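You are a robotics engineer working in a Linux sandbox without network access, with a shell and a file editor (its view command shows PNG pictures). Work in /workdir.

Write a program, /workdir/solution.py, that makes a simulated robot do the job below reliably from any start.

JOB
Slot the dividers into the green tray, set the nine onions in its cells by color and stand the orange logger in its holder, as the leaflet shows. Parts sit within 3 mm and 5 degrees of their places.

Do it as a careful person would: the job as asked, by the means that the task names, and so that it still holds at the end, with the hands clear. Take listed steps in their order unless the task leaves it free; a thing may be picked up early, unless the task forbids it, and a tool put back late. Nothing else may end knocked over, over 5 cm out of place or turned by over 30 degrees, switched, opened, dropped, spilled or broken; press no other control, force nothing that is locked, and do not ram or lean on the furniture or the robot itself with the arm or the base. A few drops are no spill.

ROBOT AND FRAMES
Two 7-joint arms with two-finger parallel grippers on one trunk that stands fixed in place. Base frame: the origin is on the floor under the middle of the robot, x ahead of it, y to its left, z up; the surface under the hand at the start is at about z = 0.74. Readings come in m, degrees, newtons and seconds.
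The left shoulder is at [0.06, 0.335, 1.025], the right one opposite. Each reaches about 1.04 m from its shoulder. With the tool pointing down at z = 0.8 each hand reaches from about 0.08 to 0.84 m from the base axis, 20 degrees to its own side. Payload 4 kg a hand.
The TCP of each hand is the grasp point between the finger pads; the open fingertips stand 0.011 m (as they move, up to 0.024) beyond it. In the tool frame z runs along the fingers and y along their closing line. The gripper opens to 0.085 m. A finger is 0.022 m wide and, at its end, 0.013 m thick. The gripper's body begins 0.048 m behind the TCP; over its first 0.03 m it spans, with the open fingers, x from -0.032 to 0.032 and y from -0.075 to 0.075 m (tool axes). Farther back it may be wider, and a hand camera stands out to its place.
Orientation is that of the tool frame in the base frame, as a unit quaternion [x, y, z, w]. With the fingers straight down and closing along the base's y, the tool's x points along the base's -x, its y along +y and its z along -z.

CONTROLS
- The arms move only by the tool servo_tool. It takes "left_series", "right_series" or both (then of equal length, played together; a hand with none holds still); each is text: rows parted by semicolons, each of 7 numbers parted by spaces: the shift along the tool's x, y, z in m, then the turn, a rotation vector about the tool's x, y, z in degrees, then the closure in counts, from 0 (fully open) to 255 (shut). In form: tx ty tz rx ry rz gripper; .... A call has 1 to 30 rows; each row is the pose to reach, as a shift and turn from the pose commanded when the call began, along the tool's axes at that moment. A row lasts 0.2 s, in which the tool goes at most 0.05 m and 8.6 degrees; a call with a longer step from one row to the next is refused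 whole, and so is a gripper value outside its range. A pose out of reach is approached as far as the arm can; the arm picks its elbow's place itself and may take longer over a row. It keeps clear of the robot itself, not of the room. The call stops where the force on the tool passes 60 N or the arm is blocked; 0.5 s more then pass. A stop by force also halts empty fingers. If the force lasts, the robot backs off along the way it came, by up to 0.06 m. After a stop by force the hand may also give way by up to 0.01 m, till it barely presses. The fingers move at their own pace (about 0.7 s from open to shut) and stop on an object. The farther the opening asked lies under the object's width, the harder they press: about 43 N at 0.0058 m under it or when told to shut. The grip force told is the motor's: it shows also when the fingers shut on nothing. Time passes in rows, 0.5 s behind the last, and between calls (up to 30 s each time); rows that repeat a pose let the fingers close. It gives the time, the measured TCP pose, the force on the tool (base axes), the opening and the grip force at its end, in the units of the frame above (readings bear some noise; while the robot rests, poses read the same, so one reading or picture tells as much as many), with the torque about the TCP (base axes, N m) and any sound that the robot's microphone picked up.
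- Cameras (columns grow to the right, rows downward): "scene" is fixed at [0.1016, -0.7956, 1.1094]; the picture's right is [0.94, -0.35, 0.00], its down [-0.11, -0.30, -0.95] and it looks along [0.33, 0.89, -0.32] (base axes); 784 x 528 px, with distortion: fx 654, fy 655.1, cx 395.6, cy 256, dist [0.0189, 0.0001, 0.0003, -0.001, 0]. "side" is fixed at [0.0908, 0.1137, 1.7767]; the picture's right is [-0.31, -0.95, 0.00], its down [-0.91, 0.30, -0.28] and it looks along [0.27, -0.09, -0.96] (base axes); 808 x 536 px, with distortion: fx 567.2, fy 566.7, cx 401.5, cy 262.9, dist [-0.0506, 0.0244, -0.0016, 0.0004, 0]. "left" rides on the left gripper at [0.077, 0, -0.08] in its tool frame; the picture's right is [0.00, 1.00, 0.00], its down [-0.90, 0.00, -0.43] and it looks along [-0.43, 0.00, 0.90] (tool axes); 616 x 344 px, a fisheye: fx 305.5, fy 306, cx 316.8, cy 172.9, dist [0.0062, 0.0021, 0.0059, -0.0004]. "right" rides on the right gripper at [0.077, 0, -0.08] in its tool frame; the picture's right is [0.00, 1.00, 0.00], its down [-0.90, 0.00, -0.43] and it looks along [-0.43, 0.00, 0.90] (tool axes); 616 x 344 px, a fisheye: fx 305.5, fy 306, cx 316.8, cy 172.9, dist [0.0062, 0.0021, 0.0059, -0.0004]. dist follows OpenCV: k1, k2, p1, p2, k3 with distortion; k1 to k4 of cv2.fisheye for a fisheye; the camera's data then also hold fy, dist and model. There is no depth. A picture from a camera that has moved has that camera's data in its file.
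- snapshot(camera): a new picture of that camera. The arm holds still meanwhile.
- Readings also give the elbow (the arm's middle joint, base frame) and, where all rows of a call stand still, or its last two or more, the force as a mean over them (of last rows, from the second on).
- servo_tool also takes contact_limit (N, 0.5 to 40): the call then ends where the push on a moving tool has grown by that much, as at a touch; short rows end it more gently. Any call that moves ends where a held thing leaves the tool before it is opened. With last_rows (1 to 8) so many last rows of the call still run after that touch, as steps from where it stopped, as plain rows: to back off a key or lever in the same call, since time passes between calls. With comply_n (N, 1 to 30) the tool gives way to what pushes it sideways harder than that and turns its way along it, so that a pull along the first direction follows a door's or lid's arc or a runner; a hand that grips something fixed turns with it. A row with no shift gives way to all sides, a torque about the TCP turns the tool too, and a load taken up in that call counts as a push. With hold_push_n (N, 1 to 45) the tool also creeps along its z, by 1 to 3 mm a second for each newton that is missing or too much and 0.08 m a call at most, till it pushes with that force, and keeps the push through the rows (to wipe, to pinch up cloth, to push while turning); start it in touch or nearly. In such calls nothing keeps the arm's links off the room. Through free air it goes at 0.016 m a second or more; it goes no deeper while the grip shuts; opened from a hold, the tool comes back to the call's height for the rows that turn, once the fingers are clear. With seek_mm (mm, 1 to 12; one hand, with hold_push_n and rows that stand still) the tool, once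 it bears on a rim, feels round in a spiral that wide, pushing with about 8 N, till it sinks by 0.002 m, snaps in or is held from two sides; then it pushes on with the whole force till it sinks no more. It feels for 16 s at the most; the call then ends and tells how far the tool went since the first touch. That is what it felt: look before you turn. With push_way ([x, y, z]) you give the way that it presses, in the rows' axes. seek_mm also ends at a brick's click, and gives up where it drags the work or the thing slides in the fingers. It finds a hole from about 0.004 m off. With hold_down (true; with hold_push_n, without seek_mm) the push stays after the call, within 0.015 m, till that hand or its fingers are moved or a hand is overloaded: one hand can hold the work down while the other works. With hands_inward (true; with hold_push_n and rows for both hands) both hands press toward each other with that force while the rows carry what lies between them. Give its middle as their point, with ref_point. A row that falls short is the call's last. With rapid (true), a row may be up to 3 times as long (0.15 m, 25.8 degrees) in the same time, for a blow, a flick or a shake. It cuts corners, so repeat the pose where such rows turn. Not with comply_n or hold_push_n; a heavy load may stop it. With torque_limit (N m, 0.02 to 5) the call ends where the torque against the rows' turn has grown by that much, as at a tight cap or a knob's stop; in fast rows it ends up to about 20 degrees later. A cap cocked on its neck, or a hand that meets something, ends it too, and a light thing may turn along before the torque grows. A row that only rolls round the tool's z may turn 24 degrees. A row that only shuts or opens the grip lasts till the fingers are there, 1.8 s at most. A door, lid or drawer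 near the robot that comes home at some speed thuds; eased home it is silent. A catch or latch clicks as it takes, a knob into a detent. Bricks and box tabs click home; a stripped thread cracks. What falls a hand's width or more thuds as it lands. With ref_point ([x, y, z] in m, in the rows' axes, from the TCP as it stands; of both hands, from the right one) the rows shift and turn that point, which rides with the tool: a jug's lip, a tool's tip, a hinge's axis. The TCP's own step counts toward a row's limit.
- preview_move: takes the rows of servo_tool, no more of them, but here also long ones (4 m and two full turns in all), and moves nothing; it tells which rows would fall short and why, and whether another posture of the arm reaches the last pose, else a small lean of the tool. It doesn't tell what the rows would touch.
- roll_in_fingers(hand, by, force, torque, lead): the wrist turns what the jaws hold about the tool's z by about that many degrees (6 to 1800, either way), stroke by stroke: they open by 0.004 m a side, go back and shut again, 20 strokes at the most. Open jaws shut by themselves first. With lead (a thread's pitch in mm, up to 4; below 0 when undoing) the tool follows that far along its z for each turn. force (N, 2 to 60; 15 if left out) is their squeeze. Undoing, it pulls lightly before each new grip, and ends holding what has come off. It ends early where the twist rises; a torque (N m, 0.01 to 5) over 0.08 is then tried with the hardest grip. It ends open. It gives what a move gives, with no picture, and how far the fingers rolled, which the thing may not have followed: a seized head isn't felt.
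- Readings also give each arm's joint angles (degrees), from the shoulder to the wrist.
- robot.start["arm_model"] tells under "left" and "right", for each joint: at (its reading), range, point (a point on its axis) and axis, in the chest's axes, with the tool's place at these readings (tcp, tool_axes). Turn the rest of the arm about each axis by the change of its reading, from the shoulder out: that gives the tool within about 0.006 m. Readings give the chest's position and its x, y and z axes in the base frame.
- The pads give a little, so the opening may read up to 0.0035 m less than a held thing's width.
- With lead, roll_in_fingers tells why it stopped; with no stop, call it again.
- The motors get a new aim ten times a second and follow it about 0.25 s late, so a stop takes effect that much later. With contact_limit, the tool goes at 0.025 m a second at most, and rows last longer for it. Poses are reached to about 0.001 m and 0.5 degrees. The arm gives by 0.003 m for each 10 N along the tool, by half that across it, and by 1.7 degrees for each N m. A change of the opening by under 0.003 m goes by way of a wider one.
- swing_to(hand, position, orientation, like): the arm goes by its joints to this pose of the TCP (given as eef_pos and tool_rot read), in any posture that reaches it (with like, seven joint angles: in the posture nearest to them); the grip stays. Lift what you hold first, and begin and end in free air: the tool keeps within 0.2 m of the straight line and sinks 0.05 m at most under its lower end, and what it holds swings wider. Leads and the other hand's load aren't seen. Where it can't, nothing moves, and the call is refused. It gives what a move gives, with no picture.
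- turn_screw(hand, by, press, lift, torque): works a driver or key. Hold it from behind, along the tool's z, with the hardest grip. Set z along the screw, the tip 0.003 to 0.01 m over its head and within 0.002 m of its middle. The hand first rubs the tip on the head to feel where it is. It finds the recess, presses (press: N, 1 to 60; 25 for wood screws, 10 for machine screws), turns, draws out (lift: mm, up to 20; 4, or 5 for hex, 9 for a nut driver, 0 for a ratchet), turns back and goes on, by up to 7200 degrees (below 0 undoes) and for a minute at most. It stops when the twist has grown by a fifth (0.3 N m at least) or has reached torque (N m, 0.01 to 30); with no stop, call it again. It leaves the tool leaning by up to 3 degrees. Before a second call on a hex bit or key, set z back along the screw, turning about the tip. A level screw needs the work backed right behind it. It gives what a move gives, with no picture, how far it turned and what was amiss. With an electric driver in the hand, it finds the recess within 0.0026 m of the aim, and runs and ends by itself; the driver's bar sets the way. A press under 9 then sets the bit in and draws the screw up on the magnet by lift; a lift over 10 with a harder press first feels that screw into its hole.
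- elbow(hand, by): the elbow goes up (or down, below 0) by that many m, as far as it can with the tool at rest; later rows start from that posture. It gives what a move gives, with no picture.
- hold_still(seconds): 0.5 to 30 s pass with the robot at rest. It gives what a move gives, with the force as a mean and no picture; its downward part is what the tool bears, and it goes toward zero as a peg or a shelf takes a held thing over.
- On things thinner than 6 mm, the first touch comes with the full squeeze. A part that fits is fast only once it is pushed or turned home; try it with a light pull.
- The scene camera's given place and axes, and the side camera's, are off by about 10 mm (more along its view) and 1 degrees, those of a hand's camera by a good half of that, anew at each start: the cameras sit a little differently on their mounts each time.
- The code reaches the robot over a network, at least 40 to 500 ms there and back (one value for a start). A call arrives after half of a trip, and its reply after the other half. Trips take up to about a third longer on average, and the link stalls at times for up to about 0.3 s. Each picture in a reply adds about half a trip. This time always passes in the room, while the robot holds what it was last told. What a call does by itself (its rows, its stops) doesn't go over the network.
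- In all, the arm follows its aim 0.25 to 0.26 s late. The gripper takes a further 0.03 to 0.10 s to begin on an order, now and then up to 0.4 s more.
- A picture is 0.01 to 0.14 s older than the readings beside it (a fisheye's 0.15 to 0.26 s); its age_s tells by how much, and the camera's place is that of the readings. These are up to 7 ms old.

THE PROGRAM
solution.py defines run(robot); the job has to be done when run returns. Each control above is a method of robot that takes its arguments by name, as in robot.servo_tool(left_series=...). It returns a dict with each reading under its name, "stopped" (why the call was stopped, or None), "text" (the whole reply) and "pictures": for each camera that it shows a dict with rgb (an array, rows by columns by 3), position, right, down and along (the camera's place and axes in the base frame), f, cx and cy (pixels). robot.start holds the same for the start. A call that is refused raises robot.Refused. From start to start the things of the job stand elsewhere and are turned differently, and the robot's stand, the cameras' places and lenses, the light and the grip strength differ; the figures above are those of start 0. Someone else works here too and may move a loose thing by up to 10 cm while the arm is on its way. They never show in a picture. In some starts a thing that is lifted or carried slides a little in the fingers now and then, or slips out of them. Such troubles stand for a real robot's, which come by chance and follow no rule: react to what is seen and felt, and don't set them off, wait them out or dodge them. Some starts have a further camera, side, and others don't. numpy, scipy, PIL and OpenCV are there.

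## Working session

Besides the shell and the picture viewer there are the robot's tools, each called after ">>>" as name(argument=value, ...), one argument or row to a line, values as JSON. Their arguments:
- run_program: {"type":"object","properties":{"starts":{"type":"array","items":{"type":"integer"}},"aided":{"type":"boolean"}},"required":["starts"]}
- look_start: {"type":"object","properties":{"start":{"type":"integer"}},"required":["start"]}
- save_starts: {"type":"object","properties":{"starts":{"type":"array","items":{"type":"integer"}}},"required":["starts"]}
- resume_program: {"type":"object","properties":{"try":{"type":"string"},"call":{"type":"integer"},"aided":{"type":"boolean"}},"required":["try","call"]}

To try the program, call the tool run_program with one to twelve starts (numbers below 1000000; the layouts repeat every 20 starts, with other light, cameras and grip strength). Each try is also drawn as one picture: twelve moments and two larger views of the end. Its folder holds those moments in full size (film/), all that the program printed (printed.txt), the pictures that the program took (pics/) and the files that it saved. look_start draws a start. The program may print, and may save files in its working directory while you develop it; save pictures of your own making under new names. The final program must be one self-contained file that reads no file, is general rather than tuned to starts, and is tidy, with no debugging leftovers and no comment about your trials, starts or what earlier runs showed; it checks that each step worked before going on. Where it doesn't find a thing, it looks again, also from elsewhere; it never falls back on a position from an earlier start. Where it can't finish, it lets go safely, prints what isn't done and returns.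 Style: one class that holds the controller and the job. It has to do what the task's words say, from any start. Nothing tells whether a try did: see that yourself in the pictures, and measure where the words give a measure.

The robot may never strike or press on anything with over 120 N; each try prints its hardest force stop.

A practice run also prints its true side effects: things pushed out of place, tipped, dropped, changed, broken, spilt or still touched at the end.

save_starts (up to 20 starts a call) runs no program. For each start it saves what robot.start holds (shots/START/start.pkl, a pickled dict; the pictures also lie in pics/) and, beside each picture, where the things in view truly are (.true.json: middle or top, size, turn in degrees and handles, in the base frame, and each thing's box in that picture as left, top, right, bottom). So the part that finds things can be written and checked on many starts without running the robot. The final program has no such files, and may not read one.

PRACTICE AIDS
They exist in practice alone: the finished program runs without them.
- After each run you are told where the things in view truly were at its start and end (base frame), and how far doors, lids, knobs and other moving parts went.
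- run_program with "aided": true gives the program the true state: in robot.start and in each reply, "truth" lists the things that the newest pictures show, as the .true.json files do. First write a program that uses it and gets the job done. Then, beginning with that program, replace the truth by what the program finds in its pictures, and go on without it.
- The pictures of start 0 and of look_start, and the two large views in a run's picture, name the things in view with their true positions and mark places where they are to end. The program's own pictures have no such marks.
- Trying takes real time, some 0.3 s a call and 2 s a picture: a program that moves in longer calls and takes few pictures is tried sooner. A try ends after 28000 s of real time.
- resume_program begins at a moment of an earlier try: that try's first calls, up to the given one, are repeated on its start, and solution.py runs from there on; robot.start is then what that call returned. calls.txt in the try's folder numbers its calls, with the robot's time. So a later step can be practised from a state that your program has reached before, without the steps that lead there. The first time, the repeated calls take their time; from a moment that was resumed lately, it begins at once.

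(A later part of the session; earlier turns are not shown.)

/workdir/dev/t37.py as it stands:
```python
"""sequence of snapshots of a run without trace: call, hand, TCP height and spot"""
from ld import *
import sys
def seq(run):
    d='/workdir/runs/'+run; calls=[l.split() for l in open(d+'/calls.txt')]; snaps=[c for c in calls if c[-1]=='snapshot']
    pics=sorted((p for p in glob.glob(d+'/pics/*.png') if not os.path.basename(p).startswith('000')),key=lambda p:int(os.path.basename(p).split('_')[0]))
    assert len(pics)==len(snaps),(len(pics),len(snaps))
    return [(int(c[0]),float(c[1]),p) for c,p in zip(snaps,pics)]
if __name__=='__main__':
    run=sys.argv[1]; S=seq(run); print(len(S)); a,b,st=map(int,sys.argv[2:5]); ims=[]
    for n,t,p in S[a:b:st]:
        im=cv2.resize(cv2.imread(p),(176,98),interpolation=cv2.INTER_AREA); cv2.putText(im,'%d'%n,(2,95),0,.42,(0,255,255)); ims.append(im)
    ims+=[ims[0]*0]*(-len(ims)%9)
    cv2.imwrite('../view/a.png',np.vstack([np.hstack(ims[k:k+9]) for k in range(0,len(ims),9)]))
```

>>> run_program(
  starts=[415,533,634,651,653,645,641,614,664],
)

```text
start 415: the program ran to its end; ended at 863 s after 405 calls; force stops 0; side effects: none; picture: runs/030_start415/film.png
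truly, at the start (base frame, m): trial tray middle [0.442, 0.135, 0.758], turned 171.0 degrees; white divider middle [0.454, 0.39, 0.766], turned -3.0 degrees; blue divider middle [0.458, 0.461, 0.766], turned -3.0 degrees; white divider middle [0.452, 0.354, 0.766], turned -3.0 degrees; blue divider middle [0.456, 0.426, 0.766], turned -3.0 degrees; humidity logger middle [0.677, 0.467, 0.769], turned -82.0 degrees; small white onion middle [0.451, -0.164, 0.761], turned -7.0 degrees; small brown onion middle [0.524, -0.277, 0.762], turned -104.0 degrees; small red onion middle [0.356, -0.081, 0.761], turned 11.0 degrees; small brown onion middle [0.61, -0.06, 0.762], turned 7.0 degrees; small red onion middle [0.485, -0.373, 0.761], turned -10.0 degrees; small white onion middle [0.541, -0.145, 0.761], turned 25.0 degrees; small red onion middle [0.437, -0.295, 0.761], turned -42.0 degrees; small white onion middle [0.461, -0.048, 0.761], turned 86.0 degrees; small brown onion middle [0.295, -0.202, 0.762], turned -139.0 degrees; wooden comb stand middle [0.455, 0.408, 0.75], turned -93.0 degrees
truly, at the end (base frame, m): trial tray middle [0.444, 0.131, 0.758], turned 171.0 degrees; white divider middle [0.464, 0.154, 0.761], turned -9.0 degrees; blue divider middle [0.418, 0.123, 0.761], turned -99.0 degrees; white divider middle [0.452, 0.08, 0.761], turned -9.0 degrees; blue divider middle [0.497, 0.111, 0.761], turned -99.0 degrees; humidity logger middle [0.309, 0.06, 0.774], turned 148.0 degrees; small white onion middle [0.548, 0.177, 0.766], turned -15.0 degrees; small brown onion middle [0.537, 0.104, 0.767], turned -74.0 degrees; small red onion middle [0.526, 0.031, 0.766], turned 2.0 degrees; small brown onion middle [0.367, 0.057, 0.767], turned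 -11.0 degrees; small red onion middle [0.391, 0.202, 0.766], turned 40.0 degrees; small white onion middle [0.446, 0.044, 0.766], turned 7.0 degrees; small red onion middle [0.458, 0.117, 0.766], turned -13.0 degrees; small white onion middle [0.379, 0.129, 0.766], turned 89.0 degrees; small brown onion middle [0.47, 0.19, 0.767], turned -127.0 degrees; driver module middle [0.364, 0.671, 0.764], turned -90.0 degrees
truly, parts that move: brown mailer left inner wall turns from 90 (shut) to 0 (open) degrees: 0 at the start, 0 to 0 on the way, 0 at the end

start 533: the program ran to its end; ended at 830 s after 411 calls; force stops 0; side effects: none; picture: runs/030_start533/film.png
truly, at the start (base frame, m): trial tray middle [0.461, 0.096, 0.758], turned -94.0 degrees; white divider middle [0.53, 0.356, 0.766], turned 3.0 degrees; blue divider middle [0.526, 0.427, 0.766], turned 3.0 degrees; white divider middle [0.532, 0.32, 0.766], turned 3.0 degrees; blue divider middle [0.528, 0.391, 0.766], turned 3.0 degrees; humidity logger middle [0.77, 0.325, 0.769], turned -180.0 degrees; small white onion middle [0.405, -0.192, 0.761], turned 68.0 degrees; small brown onion middle [0.521, -0.279, 0.762], turned -108.0 degrees; small red onion middle [0.325, -0.146, 0.761], turned 150.0 degrees; small brown onion middle [0.558, -0.124, 0.762], turned -4.0 degrees; small red onion middle [0.31, -0.311, 0.761], turned 99.0 degrees; small white onion middle [0.534, -0.205, 0.761], turned -108.0 degrees; small red onion middle [0.412, -0.273, 0.761], turned -169.0 degrees; small white onion middle [0.409, -0.099, 0.761], turned 132.0 degrees; small brown onion middle [0.324, -0.231, 0.762], turned 64.0 degrees; wooden comb stand middle [0.529, 0.374, 0.75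], turned -87.0 degrees
truly, at the end (base frame, m): trial tray middle [0.464, 0.092, 0.758], turned -94.0 degrees; white divider middle [0.439, 0.11, 0.761], turned -95.0 degrees; blue divider middle [0.474, 0.067, 0.761], turned -4.0 degrees; white divider middle [0.513, 0.104, 0.761], turned -94.0 degrees; blue divider middle [0.479, 0.147, 0.761], turned -4.0 degrees; humidity logger middle [0.544, -0.036, 0.774], turned 11.0 degrees; small white onion middle [0.55, 0.1, 0.766], turned 82.0 degrees; small brown onion middle [0.402, 0.113, 0.767], turned -103.0 degrees; small red onion middle [0.555, 0.181, 0.766], turned 167.0 degrees; small brown onion middle [0.544, 0.021, 0.767], turned 0.0 degrees; small red onion middle [0.395, 0.032, 0.766], turned 122.0 degrees; small white onion middle [0.408, 0.193, 0.766], turned -121.0 degrees; small red onion middle [0.475, 0.107, 0.766], turned -142.0 degrees; small white onion middle [0.47, 0.027, 0.766], turned 140.0 degrees; small brown onion middle [0.483, 0.187, 0.767], turned 81.0 degrees; driver module middle [0.364, 0.621, 0.764], turned -90.0 degrees
truly, parts that move: brown mailer left inner wall turns from 90 (shut) to 0 (open) degrees: 0 at the start, 0 to 0 on the way, 0 at the end

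start 634: the program ran to its end; ended at 901 s after 448 calls; force stops 0; side effects: none; picture: runs/030_start634/film.png
truly, at the start (base frame, m): trial tray middle [0.41, 0.088, 0.758], turned 79.0 degrees; white divider middle [0.42, 0.369, 0.766], turned -21.0 degrees; blue divider middle [0.445, 0.437, 0.766], turned -21.0 degrees; white divider middle [0.407, 0.336, 0.766], turned -21.0 degrees; blue divider middle [0.432, 0.403, 0.766], turned -21.0 degrees; humidity logger middle [0.627, 0.257, 0.769], turned 131.0 degrees; small white onion middle [0.414, -0.192, 0.761], turned -98.0 degrees; small brown onion middle [0.476, -0.302, 0.762], turned -70.0 degrees; small red onion middle [0.32, -0.117, 0.761], turned 132.0 degrees; small brown onion middle [0.525, -0.123, 0.762], turned 12.0 degrees; small red onion middle [0.358, -0.285, 0.761], turned 60.0 degrees; small white onion middle [0.501, -0.203, 0.761], turned 162.0 degrees; small red onion middle [0.337, -0.398, 0.761], turned -125.0 degrees; small white onion middle [0.438, -0.119, 0.761], turned 137.0 degrees; small brown onion middle [0.341, -0.204, 0.762], turned -80.0 degrees; leaflet middle [0.67, -0.02, 0.873], turned -90.0 degrees
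truly, at the end (base frame, m): trial tray middle [0.414, 0.084, 0.758], turned 79.0 degrees; white divider middle [0.364, 0.077, 0.761], turned -101.0 degrees; blue divider middle [0.408, 0.11, 0.761], turned -11.0 degrees; white divider middle [0.437, 0.064, 0.761], turned -101.0 degrees; blue divider middle [0.394, 0.031, 0.761], turned -11.0 degrees; humidity logger middle [0.347, 0.22, 0.774], turned 2.0 degrees; small white onion middle [0.328, 0.084, 0.766], turned -89.0 degrees; small brown onion middle [0.473, 0.058, 0.767], turned -34.0 degrees; small red onion middle [0.489, 0.135, 0.766], turned -44.0 degrees; small brown onion middle [0.387, -0.01, 0.767], turned -109.0 degrees; small red onion middle [0.312, 0.006, 0.766], turned 68.0 degrees; small white onion middle [0.415, 0.149, 0.766], turned 160.0 degrees; small red onion middle [0.402, 0.068, 0.766], turned -85.0 degrees; small white onion middle [0.458, -0.022, 0.766], turned 137.0 degrees; small brown onion middle [0.343, 0.163, 0.767], turned -92.0 degrees; driver module middle [0.364, 0.621, 0.764], turned -90.0 degrees
truly, parts that move: brown mailer left inner wall turns from 90 (shut) to 0 (open) degrees: 0 at the start, 0 to 0 on the way, 0 at the end
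A step failed: the red onion is off its place.

start 651: the program ran to its end; ended at 945 s after 441 calls; force stops 0; side effects: none; picture: runs/030_start651/film.png
truly, at the start (base frame, m): trial tray middle [0.416, 0.137, 0.758], turned -94.0 degrees; white divider middle [0.425, 0.394, 0.766], turned -20.0 degrees; blue divider middle [0.45, 0.462, 0.766], turned -20.0 degrees; white divider middle [0.412, 0.36, 0.766], turned -20.0 degrees; blue divider middle [0.437, 0.428, 0.766], turned -20.0 degrees; humidity logger middle [0.693, 0.285, 0.769], turned 164.0 degrees; small white onion middle [0.444, -0.246, 0.761], turned -77.0 degrees; small brown onion middle [0.554, -0.245, 0.762], turned -69.0 degrees; small red onion middle [0.351, -0.071, 0.761], turned 149.0 degrees; small brown onion middle [0.527, -0.059, 0.762], turned 31.0 degrees; small red onion middle [0.335, -0.293, 0.761], turned -151.0 degrees; small white onion middle [0.531, -0.138, 0.761], turned 159.0 degrees; small red onion middle [0.5, -0.365, 0.761], turned 81.0 degrees; small white onion middle [0.437, -0.079, 0.761], turned 160.0 degrees; small brown onion middle [0.36, -0.181, 0.762], turned 171.0 degrees; wooden comb stand middle [0.431, 0.411, 0.75], turned -110.0 degrees
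truly, at the end (base frame, m): trial tray middle [0.418, 0.133, 0.758], turned -94.0 degrees; white divider middle [0.468, 0.145, 0.761], turned -94.0 degrees; blue divider middle [0.428, 0.108, 0.761], turned -4.0 degrees; white divider middle [0.393, 0.151, 0.761], turned -94.0 degrees; blue divider middle [0.433, 0.188, 0.761], turned -4.0 degrees; humidity logger middle [0.499, 0.005, 0.774], turned -176.0 degrees; small white onion middle [0.363, 0.234, 0.766], turned -143.0 degrees; small brown onion middle [0.498, 0.063, 0.767], turned -102.0 degrees; small red onion middle [0.351, 0.075, 0.766], turned 147.0 degrees; small brown onion middle [0.438, 0.228, 0.767], turned 8.0 degrees; small red onion middle [0.51, 0.222, 0.766], turned -126.0 degrees; small white onion middle [0.505, 0.143, 0.766], turned 156.0 degrees; small red onion middle [0.43, 0.149, 0.766], turned 118.0 degrees; small white onion middle [0.424, 0.069, 0.766], turned 165.0 degrees; small brown onion middle [0.356, 0.153, 0.767], turned 175.0 degrees; driver module middle [0.364, 0.671, 0.764], turned -90.0 degrees
truly, parts that move: brown mailer left inner wall turns from 90 (shut) to 0 (open) degrees: 0 at the start, 0 to 0 on the way, 0 at the end
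A step failed: the white onion is off its place.

start 653: the program ran to its end; ended at 975 s after 442 calls; force stops 0; side effects: none; picture: runs/030_start653/film.png
truly, at the start (base frame, m): trial tray middle [0.461, 0.096, 0.758], turned -94.0 degrees; white divider middle [0.53, 0.356, 0.766], turned 3.0 degrees; blue divider middle [0.526, 0.427, 0.766], turned 3.0 degrees; white divider middle [0.532, 0.32, 0.766], turned 3.0 degrees; blue divider middle [0.528, 0.391, 0.766], turned 3.0 degrees; humidity logger middle [0.77, 0.325, 0.769], turned -180.0 degrees; small white onion middle [0.405, -0.192, 0.761], turned 68.0 degrees; small brown onion middle [0.521, -0.279, 0.762], turned -108.0 degrees; small red onion middle [0.325, -0.146, 0.761], turned 150.0 degrees; small brown onion middle [0.558, -0.124, 0.762], turned -4.0 degrees; small red onion middle [0.31, -0.311, 0.761], turned 99.0 degrees; small white onion middle [0.534, -0.205, 0.761], turned -108.0 degrees; small red onion middle [0.412, -0.273, 0.761], turned -169.0 degrees; small white onion middle [0.409, -0.099, 0.761], turned 132.0 degrees; small brown onion middle [0.324, -0.231, 0.762], turned 64.0 degrees; wooden comb stand middle [0.529, 0.374, 0.75], turned -87.0 degrees
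truly, at the end (base frame, m): trial tray middle [0.463, 0.092, 0.758], turned -94.0 degrees; white divider middle [0.513, 0.104, 0.761], turned -94.0 degrees; blue divider middle [0.473, 0.067, 0.761], turned -4.0 degrees; white divider middle [0.439, 0.109, 0.761], turned -94.0 degrees; blue divider middle [0.478, 0.147, 0.761], turned -4.0 degrees; humidity logger middle [0.544, -0.036, 0.774], turned 10.0 degrees; small white onion middle [0.55, 0.102, 0.766], turned 66.0 degrees; small brown onion middle [0.545, 0.021, 0.767], turned -101.0 degrees; small red onion middle [0.396, 0.033, 0.766], turned 49.0 degrees; small brown onion middle [0.481, 0.187, 0.767], turned -7.0 degrees; small red onion middle [0.554, 0.182, 0.766], turned 124.0 degrees; small white onion middle [0.407, 0.191, 0.766], turned -121.0 degrees; small red onion middle [0.475, 0.106, 0.766], turned -142.0 degrees; small white onion middle [0.47, 0.027, 0.766], turned 137.0 degrees; small brown onion middle [0.402, 0.113, 0.767], turned 81.0 degrees; driver module middle [0.364, 0.621, 0.764], turned -90.0 degrees
truly, parts that move: brown mailer left inner wall turns from 90 (shut) to 0 (open) degrees: 0 at the start, 0 to 0 on the way, 0 at the end
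A step failed: the red onion is off its place.

start 645: the program ran to its end; ended at 851 s after 420 calls; force stops 0; side effects: none; picture: runs/030_start645/film.png
truly, at the start (base frame, m): trial tray middle [0.355, 0.16, 0.758], turned -87.0 degrees; white divider middle [0.347, 0.425, 0.766], turned -15.0 degrees; blue divider middle [0.366, 0.495, 0.766], turned -15.0 degrees; white divider middle [0.337, 0.391, 0.766], turned -15.0 degrees; blue divider middle [0.356, 0.46, 0.766], turned -15.0 degrees; humidity logger middle [0.517, 0.304, 0.769], turned -17.0 degrees; small white onion middle [0.39, -0.137, 0.761], turned -139.0 degrees; small brown onion middle [0.459, -0.283, 0.762], turned -126.0 degrees; small red onion middle [0.269, -0.075, 0.761], turned 150.0 degrees; small brown onion middle [0.452, -0.041, 0.762], turned 4.0 degrees; small red onion middle [0.286, -0.338, 0.761], turned 90.0 degrees; small white onion middle [0.548, -0.144, 0.761], turned 127.0 degrees; small red onion middle [0.359, -0.28, 0.761], turned -7.0 degrees; small white onion middle [0.357, -0.041, 0.761], turned -83.0 degrees; small brown onion middle [0.301, -0.208, 0.762], turned 74.0 degrees; leaflet middle [0.732, 0.26, 0.873], turned -101.0 degrees
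truly, at the end (base frame, m): trial tray middle [0.359, 0.157, 0.758], turned -87.0 degrees; white divider middle [0.331, 0.171, 0.761], turned -87.0 degrees; blue divider middle [0.371, 0.133, 0.761], turned 3.0 degrees; white divider middle [0.405, 0.175, 0.761], turned -87.0 degrees; blue divider middle [0.366, 0.213, 0.761], turned 3.0 degrees; humidity logger middle [0.456, 0.04, 0.774], turned -66.0 degrees; small white onion middle [0.442, 0.178, 0.766], turned -128.0 degrees; small brown onion middle [0.296, 0.17, 0.767], turned -92.0 degrees; small red onion middle [0.299, 0.089, 0.766], turned 172.0 degrees; small brown onion middle [0.448, 0.098, 0.767], turned 5.0 degrees; small red onion middle [0.369, 0.174, 0.766], turned 123.0 degrees; small white onion middle [0.291, 0.25, 0.766], turned 151.0 degrees; small red onion middle [0.439, 0.258, 0.766], turned 15.0 degrees; small white onion middle [0.375, 0.093, 0.766], turned -70.0 degrees; small brown onion middle [0.364, 0.253, 0.767], turned 106.0 degrees; brown mailer left inner wall middle [0.363, -0.556, 0.741], turned to 0.0 degrees (shut 90.0, open 0.0)
truly, parts that move: brown mailer left inner wall turns from 90 (shut) to 0 (open) degrees: 0 at the start, 0 to 0 on the way, 0 at the end

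start 641: the program ran to its end; ended at 867 s after 404 calls; force stops 0; side effects: none; picture: runs/030_start641/film.png
truly, at the start (base frame, m): trial tray middle [0.382, 0.074, 0.758], turned -90.0 degrees; white divider middle [0.399, 0.358, 0.766], turned 18.0 degrees; blue divider middle [0.377, 0.427, 0.766], turned 18.0 degrees; white divider middle [0.41, 0.324, 0.766], turned 18.0 degrees; blue divider middle [0.388, 0.393, 0.766], turned 18.0 degrees; humidity logger middle [0.611, 0.401, 0.769], turned 59.0 degrees; small white onion middle [0.38, -0.195, 0.761], turned -104.0 degrees; small brown onion middle [0.471, -0.275, 0.762], turned -88.0 degrees; small red onion middle [0.282, -0.113, 0.761], turned 124.0 degrees; small brown onion middle [0.474, -0.149, 0.762], turned 23.0 degrees; small red onion middle [0.272, -0.325, 0.761], turned 52.0 degrees; small white onion middle [0.587, -0.209, 0.761], turned 112.0 degrees; small red onion middle [0.378, -0.322, 0.761], turned -12.0 degrees; small white onion middle [0.367, -0.113, 0.761], turned 136.0 degrees; small brown onion middle [0.288, -0.202, 0.762], turned 63.0 degrees; leaflet middle [0.693, 0.08, 0.873], turned -87.0 degrees
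truly, at the end (base frame, m): trial tray middle [0.384, 0.07, 0.758], turned -91.0 degrees; white divider middle [0.432, 0.084, 0.761], turned -91.0 degrees; blue divider middle [0.394, 0.045, 0.761], turned -1.0 degrees; white divider middle [0.358, 0.086, 0.761], turned -91.0 degrees; blue divider middle [0.396, 0.125, 0.761], turned -1.0 degrees; humidity logger middle [0.471, -0.054, 0.774], turned -31.0 degrees; small white onion middle [0.469, 0.084, 0.766], turned -95.0 degrees; small brown onion middle [0.467, 0.003, 0.767], turned -58.0 degrees; small red onion middle [0.47, 0.164, 0.766], turned 123.0 degrees; small brown onion middle [0.397, 0.165, 0.767], turned 43.0 degrees; small red onion middle [0.319, 0.007, 0.766], turned 80.0 degrees; small white onion middle [0.323, 0.165, 0.766], turned 62.0 degrees; small red onion middle [0.396, 0.086, 0.766], turned 28.0 degrees; small white onion middle [0.394, 0.005, 0.766], turned 136.0 degrees; small brown onion middle [0.32, 0.086, 0.767], turned 90.0 degrees; air nozzle middle [0.369, 0.621, 0.763], turned 180.0 degrees
truly, parts that move: brown mailer left inner wall turns from 90 (shut) to 0 (open) degrees: 0 at the start, 0 to 0 on the way, 0 at the end

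start 614: the program ran to its end; ended at 932 s after 446 calls; force stops 0; side effects: none; picture: runs/030_start614/film.png
truly, at the start (base frame, m): trial tray middle [0.41, 0.088, 0.758], turned 79.0 degrees; white divider middle [0.42, 0.369, 0.766], turned -21.0 degrees; blue divider middle [0.446, 0.436, 0.766], turned -21.0 degrees; white divider middle [0.407, 0.336, 0.766], turned -21.0 degrees; blue divider middle [0.433, 0.403, 0.766], turned -21.0 degrees; humidity logger middle [0.627, 0.257, 0.769], turned 131.0 degrees; small white onion middle [0.414, -0.192, 0.761], turned -98.0 degrees; small brown onion middle [0.476, -0.302, 0.762], turned -70.0 degrees; small red onion middle [0.32, -0.117, 0.761], turned 132.0 degrees; small brown onion middle [0.525, -0.123, 0.762], turned 12.0 degrees; small red onion middle [0.358, -0.285, 0.761], turned 60.0 degrees; small white onion middle [0.501, -0.203, 0.761], turned 162.0 degrees; small red onion middle [0.337, -0.399, 0.761], turned -125.0 degrees; small white onion middle [0.438, -0.119, 0.761], turned 137.0 degrees; small brown onion middle [0.341, -0.204, 0.762], turned -80.0 degrees; leaflet middle [0.67, -0.02, 0.873], turned -90.0 degrees
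truly, at the end (base frame, m): trial tray middle [0.411, 0.086, 0.758], turned 79.0 degrees; white divider middle [0.361, 0.079, 0.761], turned -101.0 degrees; blue divider middle [0.404, 0.111, 0.761], turned -11.0 degrees; white divider middle [0.433, 0.065, 0.761], turned -100.0 degrees; blue divider middle [0.39, 0.033, 0.761], turned -11.0 degrees; humidity logger middle [0.344, 0.221, 0.774], turned 1.0 degrees; small white onion middle [0.325, 0.085, 0.766], turned -89.0 degrees; small brown onion middle [0.47, 0.057, 0.767], turned -30.0 degrees; small red onion middle [0.31, 0.007, 0.766], turned 140.0 degrees; small brown onion middle [0.382, -0.006, 0.767], turned 111.0 degrees; small red onion middle [0.485, 0.137, 0.766], turned 69.0 degrees; small white onion middle [0.455, -0.021, 0.766], turned 143.0 degrees; small red onion middle [0.397, 0.071, 0.766], turned -84.0 degrees; small white onion middle [0.412, 0.15, 0.766], turned 135.0 degrees; small brown onion middle [0.339, 0.163, 0.767], turned -92.0 degrees; driver module middle [0.364, 0.621, 0.764], turned -90.0 degrees
truly, parts that move: brown mailer left inner wall turns from 90 (shut) to 0 (open) degrees: 0 at the start, 0 to 0 on the way, 0 at the end
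A step failed: the brown onion is off its place.

start 664: the program ran to its end; ended at 474 s after 267 calls; force stops 0; side effects: none; picture: runs/030_start664/film.png
truly, at the start (base frame, m): trial tray middle [0.37, 0.119, 0.758], turned 174.0 degrees; white divider middle [0.379, 0.361, 0.766], turned 24.0 degrees; blue divider middle [0.349, 0.427, 0.766], turned 24.0 degrees; white divider middle [0.394, 0.328, 0.766], turned 24.0 degrees; blue divider middle [0.364, 0.394, 0.766], turned 24.0 degrees; humidity logger middle [0.583, 0.346, 0.769], turned 30.0 degrees; small white onion middle [0.4, -0.188, 0.761], turned 104.0 degrees; small brown onion middle [0.454, -0.269, 0.762], turned -102.0 degrees; small red onion middle [0.293, -0.074, 0.761], turned 121.0 degrees; small brown onion middle [0.478, -0.108, 0.762], turned 31.0 degrees; small red onion middle [0.26, -0.246, 0.761], turned 85.0 degrees; small white onion middle [0.548, -0.206, 0.761], turned -70.0 degrees; small red onion middle [0.326, -0.232, 0.761], turned 179.0 degrees; small white onion middle [0.385, -0.092, 0.761], turned 143.0 degrees; small brown onion middle [0.253, -0.157, 0.762], turned 54.0 degrees; wooden comb stand middle [0.372, 0.377, 0.75], turned -66.0 degrees
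truly, at the end (base frame, m): trial tray middle [0.372, 0.117, 0.758], turned 175.0 degrees; white divider middle [0.39, 0.142, 0.761], turned -5.0 degrees; blue divider middle [0.347, 0.108, 0.761], turned -96.0 degrees; white divider middle [0.383, 0.068, 0.761], turned -5.0 degrees; blue divider middle [0.4, 0.317, 0.756], turned -10.0 degrees; humidity logger middle [0.583, 0.346, 0.769], turned 30.0 degrees; small white onion middle [0.4, -0.188, 0.761], turned 104.0 degrees; small brown onion middle [0.454, -0.269, 0.762], turned -102.0 degrees; small red onion middle [0.293, -0.074, 0.761], turned 121.0 degrees; small brown onion middle [0.478, -0.108, 0.762], turned 31.0 degrees; small red onion middle [0.26, -0.246, 0.761], turned 85.0 degrees; small white onion middle [0.548, -0.206, 0.761], turned -70.0 degrees; small red onion middle [0.326, -0.232, 0.761], turned 179.0 degrees; small white onion middle [0.385, -0.092, 0.761], turned 143.0 degrees; small brown onion middle [0.253, -0.157, 0.762], turned 54.0 degrees; brown mailer left inner wall middle [0.363, -0.556, 0.741], turned to 0.0 degrees (shut 90.0, open 0.0)
truly, parts that move: brown mailer left inner wall turns from 90 (shut) to 0 (open) degrees: 0 at the start, 0 to 0 on the way, 0 at the end
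A step failed: the blue divider slipped out of the fingers.
A step failed: no blue divider was found in the rack.
A step failed: no blue divider was found in the rack.
A step failed: no blue divider was found in the rack.
A step failed: no blue divider was found in the rack.
A step failed: no blue divider was found in the rack.
Not done: the dividers are not all in, and the onions and the logger are not set; no blue divider was found in the rack.
```

```bash
cd /workdir/dev; cp ../solution.py job_v4.py; rm -rf src_v4; cp -r src src_v4; python3 - <<'EOF'
from t37 import *
S=seq('030_start664'); print([(n,round(t)) for n,t,p in S[34:46]]); ims=[]
for n,t,p in S[38:44]:
    im=cv2.imread(p); cv2.putText(im,str(n),(5,330),0,.6,(0,255,255)); ims.append(cv2.resize(im,(500,280),interpolation=cv2.INTER_AREA))
cv2.imwrite('../view/a.png',np.vstack([np.hstack(ims[:3]),np.hstack(ims[3:])]))
EOF
sed -n 135,150p ../runs/030_start664/calls.txt | tr '\n' ';'; ls ../runs/030_start664 ../runs/030_start664/film
```

```text
[(127, 271), (130, 274), (132, 276), (135, 280), (137, 284), (149, 305), (151, 308), (154, 312), (156, 316), (158, 318), (160, 320), (162, 324)]
135 280.0 s snapshot;136 283.8 s servo_tool;137 283.9 s snapshot;138 286.0 s servo_tool;139 287.6 s servo_tool;140 289.4 s servo_tool;141 292.2 s servo_tool;142 293.6 s servo_tool;143 295.6 s servo_tool;144 297.6 s servo_tool;145 300.2 s servo_tool;146 301.4 s servo_tool;147 303.0 s servo_tool;148 305.2 s servo_tool;149 305.3 s snapshot;150 307.6 s servo_tool;../runs/030_start664:
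calls.txt
film
film.png
pics
printed.txt
solution.py

../runs/030_start664/film:
00_0s.png
01_26s.png
02_51s.png
03_99s.png
04_121s.png
05_156s.png
06_187s.png
07_236s.png
08_277s.png
09_342s.png
10_402s.png
11_474s.png
```

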